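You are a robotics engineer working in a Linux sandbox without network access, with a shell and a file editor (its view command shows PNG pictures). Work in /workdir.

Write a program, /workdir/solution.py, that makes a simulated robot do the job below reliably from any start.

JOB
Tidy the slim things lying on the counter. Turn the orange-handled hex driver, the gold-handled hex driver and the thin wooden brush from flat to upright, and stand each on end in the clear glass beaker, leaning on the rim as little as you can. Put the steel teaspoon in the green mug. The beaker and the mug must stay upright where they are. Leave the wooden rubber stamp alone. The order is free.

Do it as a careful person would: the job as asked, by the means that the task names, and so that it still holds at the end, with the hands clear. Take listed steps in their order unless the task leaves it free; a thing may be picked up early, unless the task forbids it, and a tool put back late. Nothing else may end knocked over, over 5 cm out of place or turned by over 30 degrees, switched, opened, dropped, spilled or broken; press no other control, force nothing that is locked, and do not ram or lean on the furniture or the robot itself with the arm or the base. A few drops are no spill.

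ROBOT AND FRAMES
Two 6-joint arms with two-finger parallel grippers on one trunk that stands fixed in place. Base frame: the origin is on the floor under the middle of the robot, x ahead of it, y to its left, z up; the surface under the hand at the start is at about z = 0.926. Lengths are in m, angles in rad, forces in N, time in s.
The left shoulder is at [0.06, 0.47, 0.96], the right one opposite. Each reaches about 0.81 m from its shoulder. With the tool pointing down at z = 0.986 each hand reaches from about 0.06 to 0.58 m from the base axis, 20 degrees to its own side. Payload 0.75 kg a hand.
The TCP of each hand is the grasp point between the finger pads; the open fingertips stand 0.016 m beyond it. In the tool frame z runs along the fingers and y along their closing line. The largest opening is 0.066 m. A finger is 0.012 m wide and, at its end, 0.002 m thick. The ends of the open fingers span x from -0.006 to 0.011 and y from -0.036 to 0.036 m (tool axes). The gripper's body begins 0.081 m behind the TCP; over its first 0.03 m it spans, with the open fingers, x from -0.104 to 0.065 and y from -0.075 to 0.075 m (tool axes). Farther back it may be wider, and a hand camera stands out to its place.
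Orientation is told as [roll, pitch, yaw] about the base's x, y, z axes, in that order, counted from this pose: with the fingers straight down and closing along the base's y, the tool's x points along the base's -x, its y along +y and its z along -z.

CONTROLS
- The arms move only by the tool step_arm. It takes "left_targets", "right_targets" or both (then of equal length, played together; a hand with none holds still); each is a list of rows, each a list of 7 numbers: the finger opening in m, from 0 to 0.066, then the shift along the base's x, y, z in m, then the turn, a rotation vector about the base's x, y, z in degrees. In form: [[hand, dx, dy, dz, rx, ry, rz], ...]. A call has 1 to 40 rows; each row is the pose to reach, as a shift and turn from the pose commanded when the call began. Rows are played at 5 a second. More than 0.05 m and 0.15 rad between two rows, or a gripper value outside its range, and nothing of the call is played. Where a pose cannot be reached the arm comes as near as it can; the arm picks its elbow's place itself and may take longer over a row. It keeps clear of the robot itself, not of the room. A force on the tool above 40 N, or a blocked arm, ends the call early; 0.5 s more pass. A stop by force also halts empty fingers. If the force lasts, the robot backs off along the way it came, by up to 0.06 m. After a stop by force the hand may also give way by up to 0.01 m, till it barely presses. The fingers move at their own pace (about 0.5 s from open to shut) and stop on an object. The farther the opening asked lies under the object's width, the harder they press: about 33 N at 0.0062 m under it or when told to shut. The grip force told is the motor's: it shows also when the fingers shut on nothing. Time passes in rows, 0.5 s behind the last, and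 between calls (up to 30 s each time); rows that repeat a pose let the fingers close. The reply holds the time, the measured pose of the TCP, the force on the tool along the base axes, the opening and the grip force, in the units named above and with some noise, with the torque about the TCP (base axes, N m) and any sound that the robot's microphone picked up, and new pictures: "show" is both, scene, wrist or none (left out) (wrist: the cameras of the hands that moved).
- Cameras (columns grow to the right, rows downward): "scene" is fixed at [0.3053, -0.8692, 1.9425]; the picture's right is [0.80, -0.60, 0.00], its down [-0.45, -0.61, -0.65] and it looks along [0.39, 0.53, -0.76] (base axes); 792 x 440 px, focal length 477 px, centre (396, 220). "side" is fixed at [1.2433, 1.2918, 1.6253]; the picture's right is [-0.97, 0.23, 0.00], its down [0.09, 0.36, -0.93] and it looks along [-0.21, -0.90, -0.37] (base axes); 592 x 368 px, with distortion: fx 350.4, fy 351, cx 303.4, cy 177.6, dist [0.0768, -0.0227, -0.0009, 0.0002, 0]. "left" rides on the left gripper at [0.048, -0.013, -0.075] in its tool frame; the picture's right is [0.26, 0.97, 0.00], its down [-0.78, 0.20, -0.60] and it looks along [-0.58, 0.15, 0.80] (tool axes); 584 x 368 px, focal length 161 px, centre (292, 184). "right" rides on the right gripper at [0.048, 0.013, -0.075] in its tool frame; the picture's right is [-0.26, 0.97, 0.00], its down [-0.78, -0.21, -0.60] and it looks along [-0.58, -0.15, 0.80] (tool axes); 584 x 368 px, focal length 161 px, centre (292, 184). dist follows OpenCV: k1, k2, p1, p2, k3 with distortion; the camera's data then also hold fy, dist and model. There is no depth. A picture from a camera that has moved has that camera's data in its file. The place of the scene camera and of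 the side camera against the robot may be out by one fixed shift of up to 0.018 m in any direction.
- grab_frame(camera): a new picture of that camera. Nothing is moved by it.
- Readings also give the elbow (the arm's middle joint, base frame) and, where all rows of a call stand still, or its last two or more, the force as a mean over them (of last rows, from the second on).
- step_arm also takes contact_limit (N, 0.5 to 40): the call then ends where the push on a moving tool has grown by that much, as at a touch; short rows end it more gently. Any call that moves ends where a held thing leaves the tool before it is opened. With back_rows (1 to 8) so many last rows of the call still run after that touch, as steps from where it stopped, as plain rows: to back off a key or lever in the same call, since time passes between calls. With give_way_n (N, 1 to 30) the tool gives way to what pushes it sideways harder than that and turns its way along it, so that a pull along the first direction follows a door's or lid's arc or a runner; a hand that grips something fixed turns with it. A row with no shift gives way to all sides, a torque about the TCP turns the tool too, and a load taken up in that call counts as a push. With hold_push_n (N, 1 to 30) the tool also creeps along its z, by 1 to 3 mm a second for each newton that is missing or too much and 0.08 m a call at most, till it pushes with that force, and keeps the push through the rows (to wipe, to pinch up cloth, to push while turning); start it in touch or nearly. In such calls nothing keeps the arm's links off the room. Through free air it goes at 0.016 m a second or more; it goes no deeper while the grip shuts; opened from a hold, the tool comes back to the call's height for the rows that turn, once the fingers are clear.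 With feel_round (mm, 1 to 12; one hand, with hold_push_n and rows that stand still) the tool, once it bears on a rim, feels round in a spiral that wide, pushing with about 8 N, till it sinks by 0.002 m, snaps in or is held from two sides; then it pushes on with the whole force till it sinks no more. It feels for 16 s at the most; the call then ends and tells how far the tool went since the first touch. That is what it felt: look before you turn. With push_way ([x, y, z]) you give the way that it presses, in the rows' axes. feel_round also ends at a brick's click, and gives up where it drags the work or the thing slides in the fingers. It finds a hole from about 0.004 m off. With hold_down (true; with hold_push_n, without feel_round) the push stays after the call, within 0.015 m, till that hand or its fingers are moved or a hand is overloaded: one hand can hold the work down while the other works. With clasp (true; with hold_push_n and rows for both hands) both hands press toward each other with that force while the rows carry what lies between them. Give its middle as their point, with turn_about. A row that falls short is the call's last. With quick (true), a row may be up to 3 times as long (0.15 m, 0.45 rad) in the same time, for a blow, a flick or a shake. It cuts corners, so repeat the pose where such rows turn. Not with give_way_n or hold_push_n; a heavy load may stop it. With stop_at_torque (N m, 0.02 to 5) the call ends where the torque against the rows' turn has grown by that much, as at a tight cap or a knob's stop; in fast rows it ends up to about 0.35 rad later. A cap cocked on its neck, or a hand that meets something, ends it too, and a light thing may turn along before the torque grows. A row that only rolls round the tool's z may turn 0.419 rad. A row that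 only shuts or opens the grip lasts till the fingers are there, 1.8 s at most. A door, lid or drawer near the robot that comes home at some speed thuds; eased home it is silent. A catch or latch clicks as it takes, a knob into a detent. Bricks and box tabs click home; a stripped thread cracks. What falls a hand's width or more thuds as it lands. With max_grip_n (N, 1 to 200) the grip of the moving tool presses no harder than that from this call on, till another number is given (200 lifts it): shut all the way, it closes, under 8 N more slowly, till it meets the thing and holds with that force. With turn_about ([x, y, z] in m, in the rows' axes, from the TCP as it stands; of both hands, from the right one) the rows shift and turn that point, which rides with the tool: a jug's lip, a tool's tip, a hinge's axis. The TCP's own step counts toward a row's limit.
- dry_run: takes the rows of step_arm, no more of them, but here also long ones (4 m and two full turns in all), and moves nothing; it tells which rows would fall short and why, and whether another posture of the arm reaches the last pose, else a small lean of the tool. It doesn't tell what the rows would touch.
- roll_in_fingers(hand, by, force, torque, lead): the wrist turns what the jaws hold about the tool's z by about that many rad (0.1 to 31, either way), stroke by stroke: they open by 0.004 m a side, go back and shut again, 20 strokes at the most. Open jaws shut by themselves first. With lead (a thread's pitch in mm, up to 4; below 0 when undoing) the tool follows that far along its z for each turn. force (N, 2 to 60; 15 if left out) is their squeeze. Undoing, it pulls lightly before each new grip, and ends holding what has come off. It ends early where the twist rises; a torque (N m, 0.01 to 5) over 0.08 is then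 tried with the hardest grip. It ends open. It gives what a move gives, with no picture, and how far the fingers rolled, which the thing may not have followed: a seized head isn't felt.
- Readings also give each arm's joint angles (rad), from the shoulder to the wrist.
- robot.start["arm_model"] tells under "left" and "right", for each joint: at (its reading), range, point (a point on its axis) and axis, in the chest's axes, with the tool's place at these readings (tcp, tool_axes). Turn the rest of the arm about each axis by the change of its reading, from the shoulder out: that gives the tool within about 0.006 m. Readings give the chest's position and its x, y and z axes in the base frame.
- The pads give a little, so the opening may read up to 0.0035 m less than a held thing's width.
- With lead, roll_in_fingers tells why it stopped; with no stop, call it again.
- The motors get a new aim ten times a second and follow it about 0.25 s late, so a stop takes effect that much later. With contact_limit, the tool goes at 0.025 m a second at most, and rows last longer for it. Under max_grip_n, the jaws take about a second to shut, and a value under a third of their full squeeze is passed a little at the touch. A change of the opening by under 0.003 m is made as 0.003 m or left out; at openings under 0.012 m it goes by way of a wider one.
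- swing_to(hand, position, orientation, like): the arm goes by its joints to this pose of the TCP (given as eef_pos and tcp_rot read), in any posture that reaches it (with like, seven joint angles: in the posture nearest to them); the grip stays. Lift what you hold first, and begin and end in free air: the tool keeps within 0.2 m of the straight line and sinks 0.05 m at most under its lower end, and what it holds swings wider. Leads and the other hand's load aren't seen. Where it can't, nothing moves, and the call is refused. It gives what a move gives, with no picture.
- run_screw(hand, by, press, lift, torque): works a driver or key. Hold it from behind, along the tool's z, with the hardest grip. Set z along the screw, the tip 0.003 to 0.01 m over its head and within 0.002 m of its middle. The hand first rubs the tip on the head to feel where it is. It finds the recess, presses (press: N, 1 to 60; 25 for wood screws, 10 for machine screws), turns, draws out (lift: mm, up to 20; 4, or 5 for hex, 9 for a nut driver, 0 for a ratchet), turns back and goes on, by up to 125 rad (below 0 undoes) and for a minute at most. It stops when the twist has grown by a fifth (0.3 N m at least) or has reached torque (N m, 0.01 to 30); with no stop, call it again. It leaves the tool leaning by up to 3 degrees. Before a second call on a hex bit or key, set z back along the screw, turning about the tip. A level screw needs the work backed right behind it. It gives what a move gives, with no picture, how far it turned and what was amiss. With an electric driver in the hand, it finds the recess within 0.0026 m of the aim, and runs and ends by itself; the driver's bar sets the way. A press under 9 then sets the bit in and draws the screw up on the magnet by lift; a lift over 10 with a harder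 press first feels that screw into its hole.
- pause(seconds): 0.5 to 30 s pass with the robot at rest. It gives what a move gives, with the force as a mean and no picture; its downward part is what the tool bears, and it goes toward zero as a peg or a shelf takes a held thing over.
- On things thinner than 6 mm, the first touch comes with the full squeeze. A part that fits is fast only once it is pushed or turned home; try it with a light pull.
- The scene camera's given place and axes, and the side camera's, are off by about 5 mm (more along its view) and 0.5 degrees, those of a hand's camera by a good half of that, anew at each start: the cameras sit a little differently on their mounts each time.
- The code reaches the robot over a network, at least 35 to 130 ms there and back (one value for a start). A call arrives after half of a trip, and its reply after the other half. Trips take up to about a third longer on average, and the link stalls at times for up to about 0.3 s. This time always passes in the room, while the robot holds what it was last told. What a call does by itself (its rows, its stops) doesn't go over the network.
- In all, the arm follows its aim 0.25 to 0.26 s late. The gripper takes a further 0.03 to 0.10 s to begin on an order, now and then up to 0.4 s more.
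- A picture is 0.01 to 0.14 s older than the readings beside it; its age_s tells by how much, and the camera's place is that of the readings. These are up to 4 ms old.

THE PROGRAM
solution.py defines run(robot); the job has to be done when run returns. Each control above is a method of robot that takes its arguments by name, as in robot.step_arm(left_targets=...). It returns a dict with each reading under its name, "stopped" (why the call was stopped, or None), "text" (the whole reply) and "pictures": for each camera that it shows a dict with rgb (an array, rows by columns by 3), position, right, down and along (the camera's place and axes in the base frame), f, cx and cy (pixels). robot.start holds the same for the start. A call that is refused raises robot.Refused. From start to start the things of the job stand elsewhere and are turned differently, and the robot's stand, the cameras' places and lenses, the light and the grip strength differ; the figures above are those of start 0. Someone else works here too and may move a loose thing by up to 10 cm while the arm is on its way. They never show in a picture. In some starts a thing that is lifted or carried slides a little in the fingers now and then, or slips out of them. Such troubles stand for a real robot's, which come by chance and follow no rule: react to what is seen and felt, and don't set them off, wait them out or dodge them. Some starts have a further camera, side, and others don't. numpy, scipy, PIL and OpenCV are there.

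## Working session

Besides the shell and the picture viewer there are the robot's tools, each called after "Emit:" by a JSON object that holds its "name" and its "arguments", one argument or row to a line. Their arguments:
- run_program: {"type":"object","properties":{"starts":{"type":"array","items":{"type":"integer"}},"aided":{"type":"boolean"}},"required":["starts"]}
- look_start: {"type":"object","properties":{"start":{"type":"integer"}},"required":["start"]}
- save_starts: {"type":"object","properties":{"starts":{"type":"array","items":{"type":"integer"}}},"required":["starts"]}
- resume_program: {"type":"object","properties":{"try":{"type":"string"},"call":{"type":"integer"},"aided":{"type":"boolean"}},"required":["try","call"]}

Start 0 reads:
time: 0.0
left_eef_pos: [0.3, 0.4695, 1.1581]
left_tcp_rot: [0.002, 0.007, 0.0]
left_wrist_force: [1.0, 0.0, 0.8]
left_ft_torque: [0.02, -0.01, 0.02]
left_grip_width: 0.0659
left_grip_force: 0.1
left_joint angles: [0.003, -0.337, 0.0, 1.585, -0.002, 1.901, 0.002]
left_elbow: [0.0169, 0.47, 1.263]
right_eef_pos: [0.3005, -0.4699, 1.1587]
right_tcp_rot: [0.001, 0.003, 0.0]
right_wrist_force: [-0.4, 0.9, 0.0]
right_ft_torque: [-0.03, 0.03, 0.01]
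right_grip_width: 0.0659
right_grip_force: 0.0
right_joint angles: [0.0, -0.337, 0.0, 1.583, 0.002, 1.899, -0.002]
right_elbow: [0.0168, -0.4701, 1.2631]
chest position: [0.0001, -0.0, 0.96]
chest axes: [[1.0, 0.0, 0.0], [0.0, 1.0, 0.0], [0.0, 0.0, 1.0]]
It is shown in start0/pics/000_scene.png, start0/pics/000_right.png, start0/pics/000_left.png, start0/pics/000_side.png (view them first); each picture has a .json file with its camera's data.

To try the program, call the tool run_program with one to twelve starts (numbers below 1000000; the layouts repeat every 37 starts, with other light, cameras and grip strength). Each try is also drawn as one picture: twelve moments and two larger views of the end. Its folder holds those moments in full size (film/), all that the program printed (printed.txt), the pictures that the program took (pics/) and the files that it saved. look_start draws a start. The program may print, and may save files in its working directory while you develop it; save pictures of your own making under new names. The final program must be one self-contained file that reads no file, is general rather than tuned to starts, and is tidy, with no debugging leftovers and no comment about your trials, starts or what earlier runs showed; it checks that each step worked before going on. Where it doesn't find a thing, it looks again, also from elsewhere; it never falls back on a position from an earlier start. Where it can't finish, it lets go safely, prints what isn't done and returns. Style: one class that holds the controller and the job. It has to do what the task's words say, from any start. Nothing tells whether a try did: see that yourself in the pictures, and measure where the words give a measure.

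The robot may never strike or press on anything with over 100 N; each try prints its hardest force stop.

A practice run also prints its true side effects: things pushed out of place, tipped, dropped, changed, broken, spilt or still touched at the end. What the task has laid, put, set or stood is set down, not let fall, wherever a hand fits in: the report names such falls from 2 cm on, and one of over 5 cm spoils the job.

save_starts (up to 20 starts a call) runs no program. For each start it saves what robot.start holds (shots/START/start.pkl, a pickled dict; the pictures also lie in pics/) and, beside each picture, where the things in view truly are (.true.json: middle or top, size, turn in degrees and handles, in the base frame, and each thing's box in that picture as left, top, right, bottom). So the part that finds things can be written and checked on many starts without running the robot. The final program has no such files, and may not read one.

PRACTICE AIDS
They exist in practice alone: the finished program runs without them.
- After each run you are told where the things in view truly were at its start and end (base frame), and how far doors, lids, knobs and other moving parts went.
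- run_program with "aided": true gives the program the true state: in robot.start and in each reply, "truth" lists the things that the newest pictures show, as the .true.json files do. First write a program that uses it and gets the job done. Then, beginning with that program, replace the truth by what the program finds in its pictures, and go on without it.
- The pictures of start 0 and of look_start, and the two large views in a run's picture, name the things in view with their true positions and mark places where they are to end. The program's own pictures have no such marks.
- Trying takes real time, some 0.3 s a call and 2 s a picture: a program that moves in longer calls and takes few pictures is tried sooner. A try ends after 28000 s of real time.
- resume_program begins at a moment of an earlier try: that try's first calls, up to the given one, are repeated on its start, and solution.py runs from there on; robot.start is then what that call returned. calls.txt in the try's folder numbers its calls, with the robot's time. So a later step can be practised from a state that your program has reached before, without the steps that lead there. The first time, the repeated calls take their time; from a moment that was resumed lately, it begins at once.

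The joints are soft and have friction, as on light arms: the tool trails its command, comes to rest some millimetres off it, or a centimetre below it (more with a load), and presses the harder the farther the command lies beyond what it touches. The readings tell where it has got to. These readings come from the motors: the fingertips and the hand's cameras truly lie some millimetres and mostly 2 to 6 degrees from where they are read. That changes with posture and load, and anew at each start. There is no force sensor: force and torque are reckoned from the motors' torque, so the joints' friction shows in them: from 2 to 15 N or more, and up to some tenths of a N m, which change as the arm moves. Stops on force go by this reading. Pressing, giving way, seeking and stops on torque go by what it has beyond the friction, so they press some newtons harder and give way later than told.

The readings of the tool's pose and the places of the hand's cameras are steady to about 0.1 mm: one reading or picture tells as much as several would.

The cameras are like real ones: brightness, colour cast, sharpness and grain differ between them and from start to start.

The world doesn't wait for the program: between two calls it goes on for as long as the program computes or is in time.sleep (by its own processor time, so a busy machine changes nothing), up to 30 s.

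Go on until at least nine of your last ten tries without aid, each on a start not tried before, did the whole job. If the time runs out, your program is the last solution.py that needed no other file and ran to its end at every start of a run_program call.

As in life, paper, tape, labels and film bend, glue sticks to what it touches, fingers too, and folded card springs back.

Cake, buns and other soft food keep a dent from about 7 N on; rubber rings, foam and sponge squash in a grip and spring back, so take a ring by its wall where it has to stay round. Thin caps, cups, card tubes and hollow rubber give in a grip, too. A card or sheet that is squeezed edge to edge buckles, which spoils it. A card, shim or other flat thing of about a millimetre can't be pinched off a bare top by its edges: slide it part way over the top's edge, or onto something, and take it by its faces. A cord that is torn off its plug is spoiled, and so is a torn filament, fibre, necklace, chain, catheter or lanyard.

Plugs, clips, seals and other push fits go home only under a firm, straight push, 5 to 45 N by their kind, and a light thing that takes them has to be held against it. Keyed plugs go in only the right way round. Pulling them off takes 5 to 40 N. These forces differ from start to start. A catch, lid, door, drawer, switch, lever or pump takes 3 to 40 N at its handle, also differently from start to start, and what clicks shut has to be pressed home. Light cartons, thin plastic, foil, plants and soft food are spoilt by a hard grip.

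```bash
cd /workdir; ls -laR . | head -60; nproc; free -g; python3 -c "import numpy, scipy, cv2, PIL; print(numpy.__version__, scipy.__version__, cv2.__version__, PIL.__version__)"; python3 --version; cat start0/pics/*.json
```

```text
.:
total 16
drwxr-xr-x  4 agent agent 4096 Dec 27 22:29 .
drwxr-xr-x 22 root  root  4096 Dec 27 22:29 ..
drwxr-xr-x  2 agent agent 4096 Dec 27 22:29 pics
drwxr-xr-x  3 agent agent 4096 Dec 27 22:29 start0

./pics:
total 8
drwxr-xr-x 2 agent agent 4096 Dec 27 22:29 .
drwxr-xr-x 4 agent agent 4096 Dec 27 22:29 ..

./start0:
total 12
drwxr-xr-x 3 agent agent 4096 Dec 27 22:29 .
drwxr-xr-x 4 agent agent 4096 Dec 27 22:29 ..
drwxr-xr-x 2 agent agent 4096 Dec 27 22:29 pics

./start0/pics:
total 1368
drwxr-xr-x 2 agent agent   4096 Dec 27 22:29 .
drwxr-xr-x 3 agent agent   4096 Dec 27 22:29 ..
-rw-r--r-- 1 agent agent    198 Jan  1  1970 000_left.json
-rw-r--r-- 1 agent agent 316344 Jan  1  1970 000_left.png
-rw-r--r-- 1 agent agent    198 Jan  1  1970 000_right.json
-rw-r--r-- 1 agent agent 293518 Jan  1  1970 000_right.png
-rw-r--r-- 1 agent agent    197 Jan  1  1970 000_scene.json
-rw-r--r-- 1 agent agent 441456 Jan  1  1970 000_scene.png
-rw-r--r-- 1 agent agent    276 Jan  1  1970 000_side.json
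-rw-r--r-- 1 agent agent 319123 Jan  1  1970 000_side.png
2
               total        used        free      shared  buff/cache   available
Mem:               3           0           3           0           0           3
Swap:              0           0           0
2.3.5 1.16.1 4.12.0 12.3.0
Python 3.13.15
{"position": [0.2533, 0.4564, 1.2333], "right": [-0.2564, 0.9665, 0.0037], "down": [0.7794, 0.2044, 0.5923], "along": [0.5717, 0.1547, -0.8058], "f": 161.4, "cx": 292.0, "cy": 184.0, "age_s": 0.015}{"position": [0.2528, -0.457, 1.2337], "right": [0.2548, 0.967, 0.0012], "down": [0.7778, -0.2057, 0.5939], "along": [0.5746, -0.1505, -0.8045], "f": 161.4, "cx": 292.0, "cy": 184.0, "age_s": 0.016}{"position": [0.3053, -0.8692, 1.9425], "right": [0.8026, -0.5965, 0.0], "down": [-0.4512, -0.607, -0.6542], "along": [0.3902, 0.525, -0.7563], "f": 477.2, "cx": 396.0, "cy": 220.0, "age_s": 0.032}{"position": [1.2433, 1.2918, 1.6253], "right": [-0.9732, 0.2301, 0.0], "down": [0.0857, 0.3626, -0.928], "along": [-0.2136, -0.9031, -0.3726], "f": 350.4, "cx": 303.4, "cy": 177.6, "fy": 351.0, "dist": [0.0768, -0.0227, -0.0009, 0.0002, 0], "model": "radial", "age_s": 0.024}
```

View /workdir/start0/pics/000_scene.png

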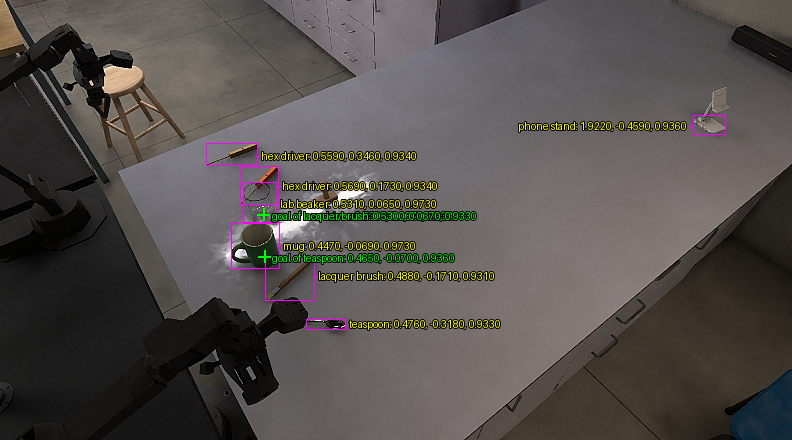

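View /workdir/start0/pics/000_right.png

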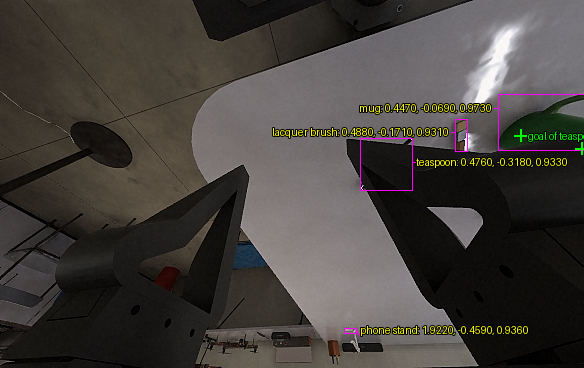

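View /workdir/start0/pics/000_left.png

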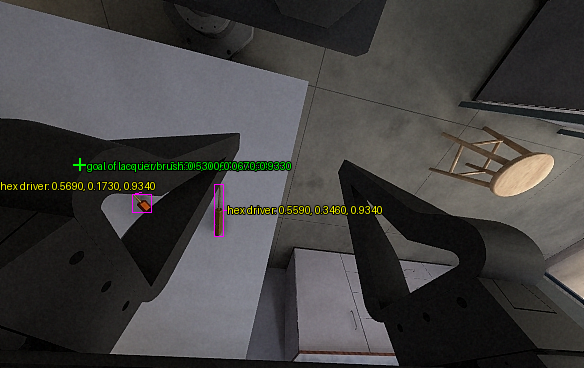

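View /workdir/start0/pics/000_side.png

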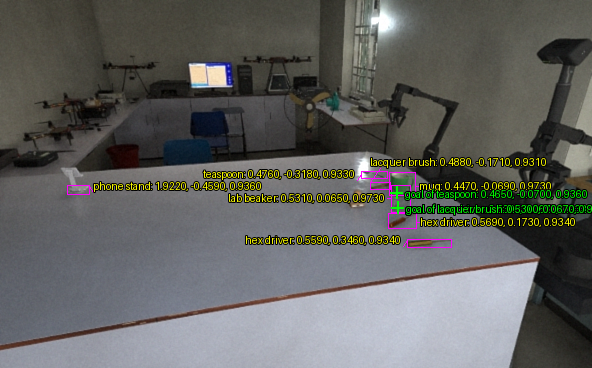

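Emit:
{"name": "save_starts", "arguments": {
  "starts": [0,1,2,3,4,5,6,7,8,9,10,11,12,13,14,15,16,17,18,19]
}}

```text
shots/0: start.pkl, pics/000_scene.true.json, pics/000_right.true.json, pics/000_left.true.json, pics/000_side.true.json
shots/1: start.pkl, pics/000_scene.true.json, pics/000_right.true.json, pics/000_left.true.json, pics/000_side.true.json
shots/2: start.pkl, pics/000_scene.true.json, pics/000_right.true.json, pics/000_left.true.json, pics/000_side.true.json
shots/3: start.pkl, pics/000_scene.true.json, pics/000_right.true.json, pics/000_left.true.json, pics/000_side.true.json
shots/4: start.pkl, pics/000_scene.true.json, pics/000_right.true.json, pics/000_left.true.json, pics/000_side.true.json
shots/5: start.pkl, pics/000_scene.true.json, pics/000_right.true.json, pics/000_left.true.json, pics/000_side.true.json
shots/6: start.pkl, pics/000_scene.true.json, pics/000_right.true.json, pics/000_left.true.json, pics/000_side.true.json
shots/7: start.pkl, pics/000_scene.true.json, pics/000_right.true.json, pics/000_left.true.json, pics/000_side.true.json
shots/8: start.pkl, pics/000_scene.true.json, pics/000_right.true.json, pics/000_left.true.json, pics/000_side.true.json
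shots/9: start.pkl, pics/000_scene.true.json, pics/000_right.true.json, pics/000_left.true.json, pics/000_side.true.json
shots/10: start.pkl, pics/000_scene.true.json, pics/000_right.true.json, pics/000_left.true.json, pics/000_side.true.json
shots/11: start.pkl, pics/000_scene.true.json, pics/000_right.true.json, pics/000_left.true.json, pics/000_side.true.json
shots/12: start.pkl, pics/000_scene.true.json, pics/000_right.true.json, pics/000_left.true.json, pics/000_side.true.json
shots/13: start.pkl, pics/000_scene.true.json, pics/000_right.true.json, pics/000_left.true.json, pics/000_side.true.json
shots/14: start.pkl, pics/000_scene.true.json, pics/000_right.true.json, pics/000_left.true.json, pics/000_side.true.json
shots/15: start.pkl, pics/000_scene.true.json, pics/000_right.true.json, pics/000_left.true.json, pics/000_side.true.json
shots/16: start.pkl, pics/000_scene.true.json, pics/000_right.true.json, pics/000_left.true.json, pics/000_side.true.json
shots/17: start.pkl, pics/000_scene.true.json, pics/000_right.true.json, pics/000_left.true.json, pics/000_side.true.json
shots/18: start.pkl, pics/000_scene.true.json, pics/000_right.true.json, pics/000_left.true.json, pics/000_side.true.json
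shots/19: start.pkl, pics/000_scene.true.json, pics/000_right.true.json, pics/000_left.true.json, pics/000_side.true.json
```

```bash
cd /workdir; ls shots/0 shots/0/pics; cat shots/0/pics/000_scene.true.json; echo; python3 -c "
import pickle
s=pickle.load(open('shots/0/start.pkl','rb'))
for k,v in s.items():
    if k=='pictures':
        for c,p in v.items(): print(c,{a:(b if a!='rgb' else b.shape) for a,b in p.items()})
    else: print(repr(k),':',repr(v))
"
```

```text
shots/0:
pics
start.pkl

shots/0/pics:
000_left.json
000_left.png
000_left.true.json
000_right.json
000_right.png
000_right.true.json
000_scene.json
000_scene.png
000_scene.true.json
000_side.json
000_side.png
000_side.true.json
{"time_s": 0.0, "things": [{"name": "hex driver", "centre": [0.569, 0.173, 0.934], "size": [0.019, 0.165, 0.016], "yaw": 116.0, "tilt": 0, "foot_top_z": [0.926, 0.942], "box": [240, 166, 278, 204]}, {"name": "lab beaker", "centre": [0.531, 0.065, 0.973], "size": [0.075, 0.071, 0.095], "yaw": 107.0, "tilt": 0, "foot_top_z": [0.926, 1.021], "box": [243, 182, 276, 223]}, {"name": "phone stand", "centre": [1.922, -0.459, 0.936], "size": [0.066, 0.085, 0.021], "yaw": 171.0, "tilt": 0, "foot_top_z": [0.926, 0.947], "box": [693, 115, 725, 134]}, {"name": "hex driver", "centre": [0.559, 0.346, 0.934], "size": [0.019, 0.165, 0.016], "yaw": 87.0, "tilt": 0, "foot_top_z": [0.926, 0.942], "box": [206, 143, 257, 165]}, {"name": "lacquer brush", "centre": [0.488, -0.171, 0.931], "size": [0.159, 0.014, 0.011], "yaw": -165.0, "tilt": 0, "foot_top_z": [0.926, 0.937], "handles": [[0.512, -0.165, 0.931]], "box": [265, 256, 314, 300]}, {"name": "teaspoon", "centre": [0.476, -0.318, 0.933], "size": [0.14, 0.029, 0.014], "yaw": -44.0, "tilt": 0, "foot_top_z": [0.926, 0.94], "handles": [[0.462, -0.304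, 0.933]], "box": [306, 319, 345, 329]}, {"name": "mug", "centre": [0.447, -0.069, 0.973], "size": [0.116, 0.078, 0.095], "yaw": 177.0, "tilt": 0, "foot_top_z": [0.926, 1.021], "handles": [[0.394, -0.067, 0.981]], "box": [231, 222, 279, 268]}]}
'stopped' : None
'text' : 'time: 0.0\nleft_eef_pos: [0.3, 0.4695, 1.1581]\nleft_tcp_rot: [0.002, 0.007, 0.0]\nleft_wrist_force: [1.0, 0.0, 0.8]\nleft_ft_torque: [0.02, -0.01, 0.02]\nleft_grip_width: 0.0659\nleft_grip_force: 0.1\nleft_joint angles: [0.003, -0.337, 0.0, 1.585, -0.002, 1.901, 0.002]\nleft_elbow: [0.0169, 0.47, 1.263]\nright_eef_pos: [0.3005, -0.4699, 1.1587]\nright_tcp_rot: [0.001, 0.003, 0.0]\nright_wrist_force: [-0.4, 0.9, 0.0]\nright_ft_torque: [-0.03, 0.03, 0.01]\nright_grip_width: 0.0659\nright_grip_force: 0.0\nright_joint angles: [0.0, -0.337, 0.0, 1.583, 0.002, 1.899, -0.002]\nright_elbow: [0.0168, -0.4701, 1.2631]\nchest position: [0.0001, -0.0, 0.96]\nchest axes: [[1.0, 0.0, 0.0], [0.0, 1.0, 0.0], [0.0, 0.0, 1.0]]'
'time' : 0.0
'left_eef_pos' : [0.3, 0.4695, 1.1581]
'left_tcp_rot' : [0.002, 0.007, 0.0]
'left_wrist_force' : [1.0, 0.0, 0.8]
'left_ft_torque' : [0.02, -0.01, 0.02]
'left_grip_width' : 0.0659
'left_grip_force' : 0.1
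'left_joint angles' : [0.003, -0.337, 0.0, 1.585, -0.002, 1.901, 0.002]
'left_elbow' : [0.0169, 0.47, 1.263]
'right_eef_pos' : [0.3005, -0.4699, 1.1587]
'right_tcp_rot' : [0.001, 0.003, 0.0]
'right_wrist_force' : [-0.4, 0.9, 0.0]
'right_ft_torque' : [-0.03, 0.03, 0.01]
'right_grip_width' : 0.0659
'right_grip_force' : 0.0
'right_joint angles' : [0.0, -0.337, 0.0, 1.583, 0.002, 1.899, -0.002]
'right_elbow' : [0.0168, -0.4701, 1.2631]
'chest position' : [0.0001, -0.0, 0.96]
'chest axes' : [[1.0, 0.0, 0.0], [0.0, 1.0, 0.0], [0.0, 0.0, 1.0]]
scene {'position': array([ 0.3053, -0.8692,  1.9425]), 'right': array([ 0.8026, -0.5965,  0.    ]), 'down': array([-0.4512, -0.607 , -0.6542]), 'along': array([ 0.3902,  0.525 , -0.7563]), 'f': 477.2, 'cx': 396.0, 'cy': 220.0, 'age_s': 0.032, 'rgb': (440, 792, 3)}
right {'position': array([ 0.2528, -0.457 ,  1.2337]), 'right': array([0.2548, 0.967 , 0.0012]), 'down': array([ 0.7778, -0.2057,  0.5939]), 'along': array([ 0.5746, -0.1505, -0.8045]), 'f': 161.4, 'cx': 292.0, 'cy': 184.0, 'age_s': 0.016, 'rgb': (368, 584, 3)}
left {'position': array([0.2533, 0.4564, 1.2333]), 'right': array([-0.2564,  0.9665,  0.0037]), 'down': array([0.7794, 0.2044, 0.5923]), 'along': array([ 0.5717,  0.1547, -0.8058]), 'f': 161.4, 'cx': 292.0, 'cy': 184.0, 'age_s': 0.015, 'rgb': (368, 584, 3)}
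side {'position': array([1.2433, 1.2918, 1.6253]), 'right': array([-0.9732,  0.2301,  0.    ]), 'down': array([ 0.0857,  0.3626, -0.928 ]), 'along': array([-0.2136, -0.9031, -0.3726]), 'f': 350.4, 'cx': 303.4, 'cy': 177.6, 'fy': 351.0, 'dist': array([ 0.0768, -0.0227, -0.0009,  0.0002,  0.    ]), 'model': 'radial', 'age_s': 0.024, 'rgb': (368, 592, 3)}
'arm_model' : {'left': {'at': [0.00349, -0.33685, 0.0, 1.58528, -0.00192, 1.90101, 0.0014], 'range': [[-3.05433, 3.05433], [-1.81514, 1.22173], [0.0, 0.0], [0.03491, 3.10669], [-3.05433, 3.05433], [-1.8326, 2.19911], [-3.05433, 3.05433]], 'point': [[0.06, 0.47, -0.0481], [0.06, 0.47, 0.0], [0.06, 0.47, 0.0], [0.017, 0.4702, 0.3028], [0.2067, 0.4695, 0.3662], [0.3016, 0.4691, 0.3979], [0.3008, 0.4693, 0.2931]], 'axis': [[0.0, 0.0, -1.0], [0.0036, 1.0, 0.0], [0.0, 0.0, 0.0], [0.0036, 1.0, 0.0], [-0.9485, 0.0034, -0.3168], [0.0029, 1.0, 0.0019], [0.0078, -0.0019, 1.0]], 'slides': [False, False, False, False, False, False, False], 'tcp': [0.3001, 0.4695, 0.1981], 'tool_axes': [[-1.0, 0.0006, 0.007], [0.0006, 1.0, 0.0019], [-0.007, 0.0019, -1.0]]}, 'right': {'at': [-0.0007, -0.33685, 0.0, 1.58354, 0.00192, 1.89962, -0.00087], 'range': [[-3.05433, 3.05433], [-1.81514, 1.22173], [0.0, 0.0], [0.03491, 3.10669], [-3.05433, 3.05433], [-1.8326, 2.19911], [-3.05433, 3.05433]], 'point': [[0.06, -0.47, -0.048], [0.06, -0.47, 0.0], [0.06, -0.47, 0.0], [0.0171, -0.47, 0.3028], [0.2066, -0.4701, 0.3665], [0.3014, -0.4702, 0.3984], [0.3009, -0.47, 0.2936]], 'axis': [[0.0, 0.0, 1.0], [0.0007, 1.0, 0.0], [0.0, 0.0, 0.0], [0.0007, 1.0, 0.0], [0.9479, -0.0007, 0.3185], [0.0001, 1.0, 0.0018], [-0.0048, 0.0018, -1.0]], 'slides': [False, False, False, False, False, False, False], 'tcp': [0.3006, -0.4698, 0.1986], 'tool_axes': [[-1.0, 0.0, 0.004],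 [0.0, 1.0, 0.0018], [-0.004, 0.0018, -1.0]]}}
```

Emit:
{"name": "save_starts", "arguments": {
  "starts": [20,21,22,23,24,25,26,27,28,29,30,31,32,33,34,35,36,37,38,39]
}}

```text
shots/20: start.pkl, pics/000_scene.true.json, pics/000_right.true.json, pics/000_left.true.json, pics/000_side.true.json
shots/21: start.pkl, pics/000_scene.true.json, pics/000_right.true.json, pics/000_left.true.json, pics/000_side.true.json
shots/22: start.pkl, pics/000_scene.true.json, pics/000_right.true.json, pics/000_left.true.json, pics/000_side.true.json
shots/23: start.pkl, pics/000_scene.true.json, pics/000_right.true.json, pics/000_left.true.json, pics/000_side.true.json
shots/24: start.pkl, pics/000_scene.true.json, pics/000_right.true.json, pics/000_left.true.json, pics/000_side.true.json
shots/25: start.pkl, pics/000_scene.true.json, pics/000_right.true.json, pics/000_left.true.json, pics/000_side.true.json
shots/26: start.pkl, pics/000_scene.true.json, pics/000_right.true.json, pics/000_left.true.json, pics/000_side.true.json
shots/27: start.pkl, pics/000_scene.true.json, pics/000_right.true.json, pics/000_left.true.json, pics/000_side.true.json
shots/28: start.pkl, pics/000_scene.true.json, pics/000_right.true.json, pics/000_left.true.json, pics/000_side.true.json
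shots/29: start.pkl, pics/000_scene.true.json, pics/000_right.true.json, pics/000_left.true.json, pics/000_side.true.json
shots/30: start.pkl, pics/000_scene.true.json, pics/000_right.true.json, pics/000_left.true.json, pics/000_side.true.json
shots/31: start.pkl, pics/000_scene.true.json, pics/000_right.true.json, pics/000_left.true.json, pics/000_side.true.json
shots/32: start.pkl, pics/000_scene.true.json, pics/000_right.true.json, pics/000_left.true.json, pics/000_side.true.json
shots/33: start.pkl, pics/000_scene.true.json, pics/000_right.true.json, pics/000_left.true.json, pics/000_side.true.json
shots/34: start.pkl, pics/000_scene.true.json, pics/000_right.true.json, pics/000_left.true.json, pics/000_side.true.json
shots/35: start.pkl, pics/000_scene.true.json, pics/000_right.true.json, pics/000_left.true.json, pics/000_side.true.json
shots/36: start.pkl, pics/000_scene.true.json, pics/000_right.true.json, pics/000_left.true.json, pics/000_side.true.json
shots/37: start.pkl, pics/000_scene.true.json, pics/000_right.true.json, pics/000_left.true.json, pics/000_side.true.json
shots/38: start.pkl, pics/000_scene.true.json, pics/000_right.true.json, pics/000_left.true.json, pics/000_side.true.json
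shots/39: start.pkl, pics/000_scene.true.json, pics/000_right.true.json, pics/000_left.true.json, pics/000_side.true.json
```

```bash
cd /workdir; mkdir -p dev; cat > dev/lst.py <<'E'
import pickle,json,glob,os,numpy as np
for i in range(40):
    if not os.path.exists(f'shots/{i}/start.pkl'): continue
    s=pickle.load(open(f'shots/{i}/start.pkl','rb'))
    th={}
    for f in glob.glob(f'shots/{i}/pics/*.true.json'):
        for t in json.load(open(f))['things']:
            th[(t['name'],tuple(t['centre']))]=t
    p=s['pictures']
    print('START',i,list(p),'scene',p['scene']['position'],p['scene']['along'],p['scene']['f'],p['scene']['rgb'].shape, 'L',s['left_eef_pos'],'R',s['right_eef_pos'], p['left']['f'], p['left']['rgb'].shape, s['chest position'])
    for k,t in sorted(th.items()):
        print('    ',t['name'],t['centre'],t['size'],t['yaw'],t['tilt'],t['foot_top_z'],t.get('handles',''))
E
python3 dev/lst.py | head -170
```

```text
START 0 ['scene', 'right', 'left', 'side'] scene [ 0.3053 -0.8692  1.9425] [ 0.3902  0.525  -0.7563] 477.2 (440, 792, 3) L [0.3, 0.4695, 1.1581] R [0.3005, -0.4699, 1.1587] 161.4 (368, 584, 3) [0.0001, -0.0, 0.96]
     hex driver [0.559, 0.346, 0.934] [0.019, 0.165, 0.016] 87.0 0 [0.926, 0.942] 
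     hex driver [0.569, 0.173, 0.934] [0.019, 0.165, 0.016] 116.0 0 [0.926, 0.942] 
     lab beaker [0.531, 0.065, 0.973] [0.075, 0.071, 0.095] 107.0 0 [0.926, 1.021] 
     lacquer brush [0.488, -0.171, 0.931] [0.159, 0.014, 0.011] -165.0 0 [0.926, 0.937] [[0.512, -0.165, 0.931]]
     mug [0.447, -0.069, 0.973] [0.116, 0.078, 0.095] 177.0 0 [0.926, 1.021] [[0.394, -0.067, 0.981]]
     phone stand [1.922, -0.459, 0.936] [0.066, 0.085, 0.021] 171.0 0 [0.926, 0.947] 
     teaspoon [0.476, -0.318, 0.933] [0.14, 0.029, 0.014] -44.0 0 [0.926, 0.94] [[0.462, -0.304, 0.933]]
START 1 ['scene', 'right', 'left', 'side'] scene [2.1424 0.1699 1.9588] [-0.6582 -0.1688 -0.7337] 331.0 (440, 792, 3) L [0.3005, 0.4707, 1.1576] R [0.3006, -0.4702, 1.1581] 161.4 (368, 584, 3) [-0.0, 0.0002, 0.96]
     hex driver [0.455, 0.2, 0.934] [0.019, 0.165, 0.016] 84.0 0 [0.926, 0.942] 
     hex driver [0.499, 0.301, 0.934] [0.019, 0.165, 0.016] 49.0 0 [0.926, 0.942] 
     lab beaker [0.511, 0.083, 0.973] [0.075, 0.071, 0.095] 15.0 0 [0.926, 1.021] 
     lacquer brush [0.473, -0.177, 0.931] [0.159, 0.014, 0.011] -167.0 0 [0.926, 0.937] [[0.497, -0.171, 0.931]]
     mug [0.487, -0.058, 0.973] [0.116, 0.078, 0.095] -8.0 0 [0.926, 1.021] [[0.54, -0.065, 0.981]]
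     phone stand [1.913, -0.278, 0.936] [0.066, 0.085, 0.021] -170.0 0 [0.926, 0.947] 
     teaspoon [0.532, -0.298, 0.933] [0.14, 0.029, 0.014] -93.0 0 [0.926, 0.94] [[0.533, -0.279, 0.933]]
START 2 ['scene', 'right', 'left', 'side'] scene [2.1125 0.4172 1.9701] [-0.6417 -0.3667 -0.6736] 445.1 (440, 792, 3) L [0.3003, 0.4694, 1.1582] R [0.3004, -0.4697, 1.1585] 161.4 (368, 584, 3) [-0.0, 0.0002, 0.9599]
     hex driver [0.459, 0.055, 0.934] [0.019, 0.165, 0.016] -150.0 0 [0.926, 0.942] 
     hex driver [0.533, 0.299, 0.934] [0.019, 0.165, 0.016] 146.0 0 [0.926, 0.942] 
     lab beaker [0.587, 0.052, 0.973] [0.075, 0.071, 0.095] -21.0 0 [0.926, 1.021] 
     lacquer brush [0.486, -0.238, 0.931] [0.159, 0.014, 0.011] -27.0 0 [0.926, 0.937] [[0.464, -0.227, 0.931]]
     mug [0.584, -0.103, 0.973] [0.116, 0.078, 0.095] -78.0 0 [0.926, 1.021] [[0.595, -0.155, 0.981]]
     phone stand [1.91, -0.377, 0.936] [0.066, 0.085, 0.021] 91.0 0 [0.926, 0.947] 
     teaspoon [0.552, -0.321, 0.933] [0.14, 0.029, 0.014] 178.0 0 [0.926, 0.94] [[0.571, -0.322, 0.933]]
START 3 ['scene', 'right', 'left', 'side'] scene [ 0.3719 -0.797   2.0043] [ 0.3458  0.502  -0.7928] 489.3 (440, 792, 3) L [0.3006, 0.4701, 1.1577] R [0.3004, -0.4701, 1.1583] 161.4 (368, 584, 3) [-0.0002, -0.0001, 0.9602]
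     hex driver [0.468, 0.131, 0.934] [0.019, 0.165, 0.016] 40.0 0 [0.926, 0.942] 
     hex driver [0.545, 0.375, 0.934] [0.019, 0.165, 0.016] 3.0 0 [0.926, 0.942] 
     lab beaker [0.602, 0.019, 0.973] [0.075, 0.071, 0.095] -152.0 0 [0.926, 1.021] 
     lacquer brush [0.492, -0.12, 0.931] [0.159, 0.014, 0.011] 177.0 0 [0.926, 0.937] [[0.517, -0.121, 0.931]]
     mug [0.478, -0.023, 0.973] [0.116, 0.078, 0.095] -106.0 0 [0.926, 1.021] [[0.463, -0.075, 0.981]]
     phone stand [1.868, -0.408, 0.936] [0.066, 0.085, 0.021] 82.0 0 [0.926, 0.947] 
     teaspoon [0.498, -0.233, 0.933] [0.14, 0.029, 0.014] 117.0 0 [0.926, 0.94] [[0.507, -0.25, 0.933]]
START 4 ['scene', 'right', 'left', 'side'] scene [1.3552 1.1292 1.7966] [-0.3072 -0.8314 -0.4631] 488.8 (440, 792, 3) L [0.3005, 0.4698, 1.1581] R [0.3006, -0.4695, 1.1584] 161.4 (368, 584, 3) [0.0001, -0.0001, 0.9602]
     hex driver [0.435, 0.206, 0.934] [0.019, 0.165, 0.016] 129.0 0 [0.926, 0.942] 
     hex driver [0.487, 0.103, 0.934] [0.019, 0.165, 0.016] -99.0 0 [0.926, 0.942] 
     lab beaker [0.444, 0.019, 0.973] [0.075, 0.071, 0.095] 90.0 0 [0.926, 1.021] 
     lacquer brush [0.496, -0.194, 0.931] [0.159, 0.014, 0.011] 11.0 0 [0.926, 0.937] [[0.471, -0.199, 0.931]]
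     mug [0.568, -0.1, 0.973] [0.116, 0.078, 0.095] -13.0 0 [0.926, 1.021] [[0.621, -0.112, 0.981]]
     phone stand [1.795, -0.438, 0.936] [0.066, 0.085, 0.021] 40.0 0 [0.926, 0.947] 
     teaspoon [0.486, -0.336, 0.933] [0.14, 0.029, 0.014] -139.0 0 [0.926, 0.94] [[0.501, -0.323, 0.933]]
START 5 ['scene', 'right', 'left', 'side'] scene [0.6689 1.0083 1.9367] [ 0.103  -0.7196 -0.6868] 604.4 (440, 792, 3) L [0.3005, 0.4704, 1.1579] R [0.3003, -0.4693, 1.1585] 161.4 (368, 584, 3) [0.0002, -0.0001, 0.96]
     hex driver [0.526, 0.3, 0.934] [0.019, 0.165, 0.016] -28.0 0 [0.926, 0.942] 
     hex driver [0.53, 0.034, 0.934] [0.019, 0.165, 0.016] 167.0 0 [0.926, 0.942] 
     lab beaker [0.611, 0.013, 0.973] [0.075, 0.071, 0.095] 94.0 0 [0.926, 1.021] 
     lacquer brush [0.457, -0.225, 0.931] [0.159, 0.014, 0.011] -179.0 0 [0.926, 0.937] [[0.482, -0.225, 0.931]]
     mug [0.622, -0.137, 0.973] [0.116, 0.078, 0.095] -173.0 0 [0.926, 1.021] [[0.569, -0.143, 0.981]]
     phone stand [1.778, -0.445, 0.936] [0.066, 0.085, 0.021] -51.0 0 [0.926, 0.947] 
     teaspoon [0.484, -0.362, 0.933] [0.14, 0.029, 0.014] 59.0 0 [0.926, 0.94] [[0.474, -0.379, 0.933]]
START 6 ['scene', 'right', 'left', 'side'] scene [1.7885 0.459  2.211 ] [-0.4909 -0.3481 -0.7987] 440.4 (440, 792, 3) L [0.3, 0.4706, 1.1581] R [0.3004, -0.4702, 1.1581] 161.4 (368, 584, 3) [0.0001, -0.0001, 0.9599]
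     hex driver [0.562, 0.324, 0.934] [0.019, 0.165, 0.016] -148.0 0 [0.926, 0.942] 
     hex driver [0.58, 0.165, 0.934] [0.019, 0.165, 0.016] 138.0 0 [0.926, 0.942] 
     lab beaker [0.549, -0.005, 0.973] [0.075, 0.071, 0.095] -99.0 0 [0.926, 1.021] 
     lacquer brush [0.538, -0.176, 0.931] [0.159, 0.014, 0.011] -169.0 0 [0.926, 0.937] [[0.563, -0.171, 0.931]]
     mug [0.673, -0.09, 0.973] [0.116, 0.078, 0.095] -7.0 0 [0.926, 1.021] [[0.726, -0.096, 0.981]]
     phone stand [1.846, -0.341, 0.936] [0.066, 0.085, 0.021] 135.0 0 [0.926, 0.947] 
     teaspoon [0.584, -0.33, 0.933] [0.14, 0.029, 0.014] -152.0 0 [0.926, 0.94] [[0.601, -0.321, 0.933]]
START 7 ['scene', 'right', 'left', 'side'] scene [1.3749 0.9849 2.0096] [-0.2923 -0.7288 -0.6192] 483.7 (440, 792, 3) L [0.3005, 0.4705, 1.1583] R [0.3005, -0.4701, 1.1584] 161.4 (368, 584, 3) [-0.0001, 0.0001, 0.9601]
     hex driver [0.565, 0.106, 0.934] [0.019, 0.165, 0.016] 0.0 0 [0.926, 0.942] 
     hex driver [0.58, 0.269, 0.934] [0.019, 0.165, 0.016] 55.0 0 [0.926, 0.942] 
     lab beaker [0.454, -0.01, 0.973] [0.075, 0.071, 0.095] 65.0 0 [0.926, 1.021] 
     lacquer brush [0.559, -0.227, 0.931] [0.159, 0.014, 0.011] -173.0 0 [0.926, 0.937] [[0.584, -0.224, 0.931]]
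     mug [0.603, -0.07, 0.973] [0.116, 0.078, 0.095] 83.0 0 [0.926, 1.021] [[0.61, -0.017, 0.981]]
     phone stand [1.86, -0.362, 0.936] [0.066, 0.085, 0.021] -2.0 0 [0.926, 0.947] 
     teaspoon [0.494, -0.31, 0.933] [0.14, 0.029, 0.014] -36.0 0 [0.926, 0.94] [[0.478, -0.299, 0.933]]
START 8 ['scene', 'right', 'left', 'side'] scene [0.4595 0.7585 2.1026] [ 0.2601 -0.5764 -0.7747] 598.4 (440, 792, 3) L [0.3002, 0.4704, 1.1578] R [0.3004, -0.4703, 1.1582] 161.4 (368, 584, 3) [0.0002, 0.0, 0.9599]
     hex driver [0.475, 0.149, 0.934] [0.019, 0.165, 0.016] -165.0 0 [0.926, 0.942] 
     hex driver [0.657, 0.277, 0.934] [0.019, 0.165, 0.016] -41.0 0 [0.926, 0.942] 
     lab beaker [0.68, 0.102, 0.973] [0.075, 0.071, 0.095] 167.0 0 [0.926, 1.021] 
     lacquer brush [0.512, -0.254, 0.931] [0.159, 0.014, 0.011] 115.0 0 [0.926, 0.937] [[0.523, -0.277, 0.931]]
     mug [0.712, -0.165, 0.973] [0.116, 0.078, 0.095] -20.0 0 [0.926, 1.021] [[0.762, -0.184, 0.981]]
     phone stand [1.953, -0.338, 0.936] [0.066, 0.085, 0.021] 170.0 0 [0.926, 0.947] 
     teaspoon [0.643, -0.301, 0.933] [0.14, 0.029, 0.014] -172.0 0 [0.926, 0.94] [[0.662, -0.298, 0.933]]
START 9 ['scene', 'right', 'left', 'side'] scene [1.4269 0.7316 2.2245] [-0.3326 -0.5855 -0.7393] 498.8 (440, 792, 3) L [0.3007, 0.47, 1.158] R [0.2525, -0.1432, 1.2075] 161.4 (368, 584, 3) [-0.0001, -0.0001, 0.96]
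     hex driver [0.46, 0.146, 0.934] [0.019, 0.165, 0.016] 72.0 0 [0.926, 0.942] 
     hex driver [0.469, 0.274, 0.934] [0.019, 0.165, 0.016] 46.0 0 [0.926, 0.942] 
     lab beaker [0.523, 0.047, 0.973] [0.075, 0.071, 0.095] 48.0 0 [0.926, 1.021] 
     lacquer brush [0.584, -0.294, 0.931] [0.159, 0.014, 0.011] -97.0 0 [0.926, 0.937] [[0.587, -0.269, 0.931]]
     mug [0.466, -0.164, 0.973] [0.116, 0.078, 0.095] -134.0 0 [0.926, 1.021] [[0.428, -0.203, 0.981]]
     phone stand [1.825, -0.387, 0.936] [0.066, 0.085, 0.021] -79.0 0 [0.926, 0.947] 
     teaspoon [0.486, -0.342, 0.933] [0.14, 0.029, 0.014] 49.0 0 [0.926, 0.94] [[0.473, -0.357, 0.933]]
START 10 ['scene', 'right', 'left', 'side'] scene [1.7049 0.2095 2.1602] [-0.4985 -0.2232 -0.8377] 359.2 (440, 792, 3) L [0.2531, 0.1426, 1.2065] R [0.3005, -0.4704, 1.1587] 161.4 (368, 584, 3) [0.0, -0.0, 0.9599]
     hex driver [0.495, 0.352, 0.934] [0.019, 0.165, 0.016] -26.0 0 [0.926, 0.942] 
     hex driver [0.58, 0.217, 0.934] [0.019, 0.165, 0.016] 105.0 0 [0.926, 0.942] 
     lab beaker [0.595, 0.103, 0.973] [0.075, 0.071, 0.095] 40.0 0 [0.926, 1.021] 
     lacquer brush [0.575, -0.125, 0.931] [0.159, 0.014, 0.011] -81.0 0 [0.926, 0.937] [[0.571, -0.1, 0.931]]
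     mug [0.438, 0.011, 0.973] [0.116, 0.078, 0.095] 146.0 0 [0.926, 1.021] [[0.394, 0.041, 0.981]]
     phone stand [1.709, -0.335, 0.936] [0.066, 0.085, 0.021] 23.0 0 [0.926, 0.947] 
     teaspoon [0.523, -0.274, 0.933] [0.14, 0.029, 0.014] -157.0 0 [0.926, 0.94] [[0.541, -0.266, 0.933]]
START 11 ['scene', 'right', 'left', 'side'] scene [1.0431 0.9802 1.9922] [-0.1663 -0.7482 -0.6422] 540.9 (440, 792, 3) L [0.3002, 0.4698, 1.1585] R [0.3005, -0.4701, 1.1582] 161.4 (368, 584, 3) [-0.0001, -0.0001, 0.96]
     hex driver [0.381, 0.17, 0.934] [0.019, 0.165, 0.016] 90.0 0 [0.926, 0.942] 
     hex driver [0.381, 0.25, 0.934] [0.019, 0.165, 0.016] 90.0 0 [0.926, 0.942] 
     lab beaker [0.406, 0.03, 0.973] [0.075, 0.071, 0.095] 180.0 0 [0.926, 1.021] 
     lacquer brush [0.502, -0.136, 0.931] [0.159, 0.014, 0.011] 94.0 0 [0.926, 0.937] [[0.504, -0.161, 0.931]]
     mug [0.386, -0.09, 0.973] [0.116, 0.078, 0.095] -180.0 0 [0.926, 1.021] [[0.332, -0.09, 0.981]]
     phone stand [1.656, -0.445, 0.936] [0.066, 0.085, 0.021] 155.0 0 [0.926, 0.947] 
     teaspoon [0.493, -0.257, 0.933] [0.14, 0.029, 0.014] 12.0 0 [0.926, 0.94] [[0.474, -0.261, 0.933]]
START 12 ['scene', 'right', 'left', 'side'] scene [ 1.1138 -0.9477  2.094 ] [-0.0595  0.6501 -0.7576] 476.8 (440, 792, 3) L [0.3002, 0.4703, 1.158] R [0.3034, -0.1834, 1.2082] 161.4 (368, 584, 3) [-0.0, 0.0001, 0.9602]
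     hex driver [0.565, 0.152, 0.934] [0.019, 0.165, 0.016] -93.0 0 [0.926, 0.942] 
     hex driver [0.576, 0.284, 0.934] [0.019, 0.165, 0.016] 63.0 0 [0.926, 0.942] 
     lab beaker [0.532, 0.029, 0.973] [0.075, 0.071, 0.095] 104.0 0 [0.926, 1.021] 
     lacquer brush [0.469, -0.243, 0.931] [0.159, 0.014, 0.011] 0.0 0 [0.926, 0.937] [[0.445, -0.243, 0.931]]
     mug [0.501, -0.163, 0.973] [0.116, 0.078, 0.095] 155.0 0 [0.926, 1.021] [[0.452, -0.14, 0.981]]
     phone stand [1.865, -0.328, 0.936] [0.066, 0.085, 0.021] 8.0 0 [0.926, 0.947] 
     teaspoon [0.529, -0.427, 0.933] [0.14, 0.029, 0.014] 107.0 0 [0.926, 0.94] [[0.534, -0.446, 0.933]]
START 13 ['scene', 'right', 'left', 'side'] scene [0.9802 1.1896 1.9015] [-0.0366 -0.7965 -0.6035] 501.4 (440, 792, 3) L [0.3003, 0.4703, 1.1581] R [0.3001, -0.4701, 1.158] 161.4 (368, 584, 3) [0.0001, -0.0, 0.96]
     hex driver [0.485, 0.109, 0.934] [0.019, 0.165, 0.016] 174.0 0 [0.926, 0.942] 
     hex driver [0.554, 0.334, 0.934] [0.019, 0.165, 0.016] -39.0 0 [0.926, 0.942] 
     lab beaker [0.62, 0.071, 0.973] [0.075, 0.071, 0.095] 124.0 0 [0.926, 1.021] 
     lacquer brush [0.584, -0.207, 0.931] [0.159, 0.014, 0.011] 170.0 0 [0.926, 0.937] [[0.609, -0.211, 0.931]]
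     mug [0.531, -0.081, 0.973] [0.116, 0.078, 0.095] -35.0 0 [0.926, 1.021] [[0.575, -0.112, 0.981]]
     phone stand [2.028, -0.492, 0.936] [0.066, 0.085, 0.021] -64.0 0 [0.926, 0.947] 
     teaspoon [0.639, -0.314, 0.933] [0.14, 0.029, 0.014] -104.0 0 [0.926, 0.94] [[0.644, -0.295, 0.933]]
START 14 ['scene', 'right', 'left', 'side'] scene [0.636  0.7441 2.1935] [ 0.0911 -0.474  -0.8758] 519.6 (440, 792, 3) L [0.3003, 0.4699, 1.1583] R [0.3006, -0.4702, 1.1583] 161.4 (368, 584, 3) [0.0, 0.0, 0.9601]
     hex driver [0.493, 0.33, 0.934] [0.019, 0.165, 0.016] 15.0 0 [0.926, 0.942] 
     hex driver [0.508, 0.172, 0.934] [0.019, 0.165, 0.016] -86.0 0 [0.926, 0.942] 
     lab beaker [0.462, 0.086, 0.973] [0.075, 0.071, 0.095] 121.0 0 [0.926, 1.021] 
     lacquer brush [0.517, -0.198, 0.931] [0.159, 0.014, 0.011] 172.0 0 [0.926, 0.937] [[0.542, -0.202, 0.931]]
     mug [0.501, -0.073, 0.973] [0.116, 0.078, 0.095] 72.0 0 [0.926, 1.021] [[0.518, -0.022, 0.981]]
     phone stand [1.866, -0.365, 0.936] [0.066, 0.085, 0.021] -25.0 0 [0.926, 0.947] 
     teaspoon [0.438, -0.363, 0.933] [0.14, 0.029, 0.014] -73.0 0 [0.926, 0.94] [[0.432, -0.344, 0.933]]
START 15 ['scene', 'right', 'left', 'side'] scene [1.9419 0.6982 1.7785] [-0.6302 -0.5808 -0.5153] 504.9 (440, 792, 3) L [0.3005, 0.4698, 1.1583] R [0.3002, -0.4698, 1.1585] 161.4 (368, 584, 3) [-0.0001, 0.0002, 0.9599]
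     hex driver [0.552, 0.327, 0.934] [0.019, 0.165, 0.016] 99.0 0 [0.926, 0.942] 
     hex driver [0.563, 0.086, 0.934] [0.019, 0.165, 0.016] -95.0 0 [0.926, 0.942] 
     lab beaker [0.474, -0.019, 0.973] [0.075, 0.071, 0.095] -158.0 0 [0.926, 1.021] 
     lacquer brush [0.45, -0.247, 0.931] [0.159, 0.014, 0.011] -166.0 0 [0.926, 0.937] [[0.474, -0.241, 0.931]]
     mug [0.615, -0.208, 0.973] [0.116, 0.078, 0.095] -68.0 0 [0.926, 1.021] [[0.635, -0.257, 0.981]]
     phone stand [1.795, -0.388, 0.936] [0.066, 0.085, 0.021] -2.0 0 [0.926, 0.947] 
     teaspoon [0.494, -0.422, 0.933] [0.14, 0.029, 0.014] 88.0 0 [0.926, 0.94] [[0.493, -0.441, 0.933]]
START 16 ['scene', 'right', 'left', 'side'] scene [1.81   0.889  1.7816] [-0.5429 -0.7064 -0.4541] 477.8 (440, 792, 3) L [0.3003, 0.4697, 1.1586] R [0.3004, -0.47, 1.1586] 161.4 (368, 584, 3) [0.0, -0.0001, 0.9599]
     hex driver [0.566, 0.331, 0.934] [0.019, 0.165, 0.016] -34.0 0 [0.926, 0.942] 
     hex driver [0.572, 0.163, 0.934] [0.019, 0.165, 0.016] 114.0 0 [0.926, 0.942] 
     lab beaker [0.571, 0.039, 0.973] [0.075, 0.071, 0.095] -49.0 0 [0.926, 1.021] 
     lacquer brush [0.561, -0.191, 0.931] [0.159, 0.014, 0.011] -7.0 0 [0.926, 0.937] [[0.536, -0.188, 0.931]]
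     mug [0.492, -0.09, 0.973] [0.116, 0.078, 0.095] 180.0 0 [0.926, 1.021] [[0.438, -0.09, 0.981]]
     phone stand [1.83, -0.525, 0.936] [0.066, 0.085, 0.021] -13.0 0 [0.926, 0.947] 
     teaspoon [0.582, -0.321, 0.933] [0.14, 0.029, 0.014] -160.0 0 [0.926, 0.94] [[0.6, -0.314, 0.933]]
START 17 ['scene', 'right', 'left', 'side'] scene [1.2726 1.435  2.0583] [-0.188  -0.8382 -0.5118] 604.4 (440, 792, 3) L [0.3007, 0.4697, 1.1579] R [0.2802, -0.2168, 1.2089] 161.4 (368, 584, 3) [-0.0001, -0.0001, 0.96]
     hex driver [0.424, 0.039, 0.934] [0.019, 0.165, 0.016] 131.0 0 [0.926, 0.942] 
     hex driver [0.558, 0.172, 0.934] [0.019, 0.165, 0.016] -102.0 0 [0.926, 0.942] 
     lab beaker [0.581, -0.005, 0.973] [0.075, 0.071, 0.095] -50.0 0 [0.926, 1.021] 
     lacquer brush [0.47, -0.235, 0.931] [0.159, 0.014, 0.011] 99.0 0 [0.926, 0.937] [[0.474, -0.259, 0.931]]
     mug [0.581, -0.201, 0.973] [0.116, 0.078, 0.095] 39.0 0 [0.926, 1.021] [[0.622, -0.167, 0.981]]
     phone stand [1.836, -0.418, 0.936] [0.066, 0.085, 0.021] -48.0 0 [0.926, 0.947] 
     teaspoon [0.571, -0.354, 0.933] [0.14, 0.029, 0.014] -157.0 0 [0.926, 0.94] [[0.589, -0.346, 0.933]]
START 18 ['scene', 'right', 'left', 'side'] scene [1.7749 0.2961 2.2084] [-0.5232 -0.3101 -0.7938] 470.7 (440, 792, 3) L [0.3001, 0.47, 1.1585] R [0.3004, -0.4704, 1.1579] 161.4 (368, 584, 3) [-0.0, 0.0002, 0.9601]
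     hex driver [0.422, 0.12, 0.934] [0.019, 0.165, 0.016] 90.0 0 [0.926, 0.942] 
     hex driver [0.481, 0.172, 0.934] [0.019, 0.165, 0.016] 93.0 0 [0.926, 0.942] 
     lab beaker [0.515, 0.031, 0.973] [0.075, 0.071, 0.095] 84.0 0 [0.926, 1.021] 
     lacquer brush [0.415, -0.24, 0.931] [0.159, 0.014, 0.011] 0.0 0 [0.926, 0.937] [[0.39, -0.24, 0.931]]
     mug [0.535, -0.072, 0.973] [0.116, 0.078, 0.095] 1.0 0 [0.926, 1.021] [[0.588, -0.071, 0.981]]
     phone stand [1.756, -0.566, 0.936] [0.066, 0.085, 0.021] -20.0 0 [0.926, 0.947] 
     teaspoon [0.415, -0.31, 0.933] [0.14, 0.029, 0.014] 0.0 0 [0.926, 0.94] [[0.395, -0.31, 0.933]]
START 19 ['scene', 'right', 'left', 'side'] scene [ 1.5596 -1.0886  1.8308] [-0.3417  0.6559 -0.6731] 402.9 (440, 792, 3) L [0.3006, 0.4703, 1.1581] R [0.3002, -0.4701, 1.1581] 161.4 (368, 584, 3) [0.0002, 0.0, 0.96]
     hex driver [0.559, 0.345, 0.934] [0.019, 0.165, 0.016] -71.0 0 [0.926, 0.942] 
     hex driver [0.596, 0.145, 0.934] [0.019, 0.165, 0.016] -43.0 0 [0.926, 0.942] 
     lab beaker [0.538, 0.006, 0.973] [0.075, 0.071, 0.095] -25.0 0 [0.926, 1.021] 
     lacquer brush [0.52, -0.2, 0.931] [0.159, 0.014, 0.011] 0.0 0 [0.926, 0.937] [[0.495, -0.2, 0.931]]
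     mug [0.605, -0.122, 0.973] [0.116, 0.078, 0.095] 23.0 0 [0.926, 1.021] [[0.654, -0.101, 0.981]]
     phone stand [1.827, -0.486, 0.936] [0.066, 0.085, 0.021] -85.0 0 [0.926, 0.947] 
     teaspoon [0.542, -0.341, 0.933] [0.14, 0.029, 0.014] 132.0 0 [0.926, 0.94] [[0.555, -0.355, 0.933]]
START 20 ['scene', 'right', 'left', 'side'] scene [1.6414 0.4987 2.2522] [-0.4436 -0.419  -0.7923] 525.3 (440, 792, 3) L [0.3005, 0.4704, 1.1579] R [0.3003, -0.4699, 1.1584] 161.4 (368, 584, 3) [-0.0, 0.0002, 0.9602]
     hex driver [0.493, 0.121, 0.934] [0.019, 0.165, 0.016] 87.0 0 [0.926, 0.942] 
     hex driver [0.555, 0.293, 0.934] [0.019, 0.165, 0.016] 85.0 0 [0.926, 0.942] 
     lab beaker [0.467, 0.014, 0.973] [0.075, 0.071, 0.095] -5.0 0 [0.926, 1.021] 
     lacquer brush [0.643, -0.125, 0.931] [0.159, 0.014, 0.011] 95.0 0 [0.926, 0.937] [[0.645, -0.15, 0.931]]
     mug [0.451, -0.105, 0.973] [0.116, 0.078, 0.095] -150.0 0 [0.926, 1.021] [[0.404, -0.132, 0.981]]
     phone stand [1.816, -0.426, 0.936] [0.066, 0.085, 0.021] -80.0 0 [0.926, 0.947] 
     teaspoon [0.564, -0.362, 0.933] [0.14, 0.029, 0.014] -42.0 0 [0.926, 0.94] [[0.549, -0.349, 0.933]]
START 21 ['scene', 'right', 'left', 'side'] scene [1.9093 0.7497 1.8755] [-0.5885 -0.591  -0.5518] 512.7 (440, 792, 3) L [0.3007, 0.4697, 1.1576] R [0.2921, -0.2014, 1.2078] 161.4 (368, 584, 3) [0.0001, -0.0001, 0.9601]
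     hex driver [0.551, 0.239, 0.934] [0.019, 0.165, 0.016] -172.0 0 [0.926, 0.942] Traceback (most recent call last):
  File "/workdir/dev/lst.py", line 12, in <module>
    print('    ',t['name'],t['centre'],t['size'],t['yaw'],t['tilt'],t['foot_top_z'],t.get('handles',''))
    ~~~~~^^^^^^^^^^^^^^^^^^^^^^^^^^^^^^^^^^^^^^^^^^^^^^^^^^^^^^^^^^^^^^^^^^^^^^^^^^^^^^^^^^^^^^^^^^^^^^^
BrokenPipeError: [Errno 32] Broken pipe
```

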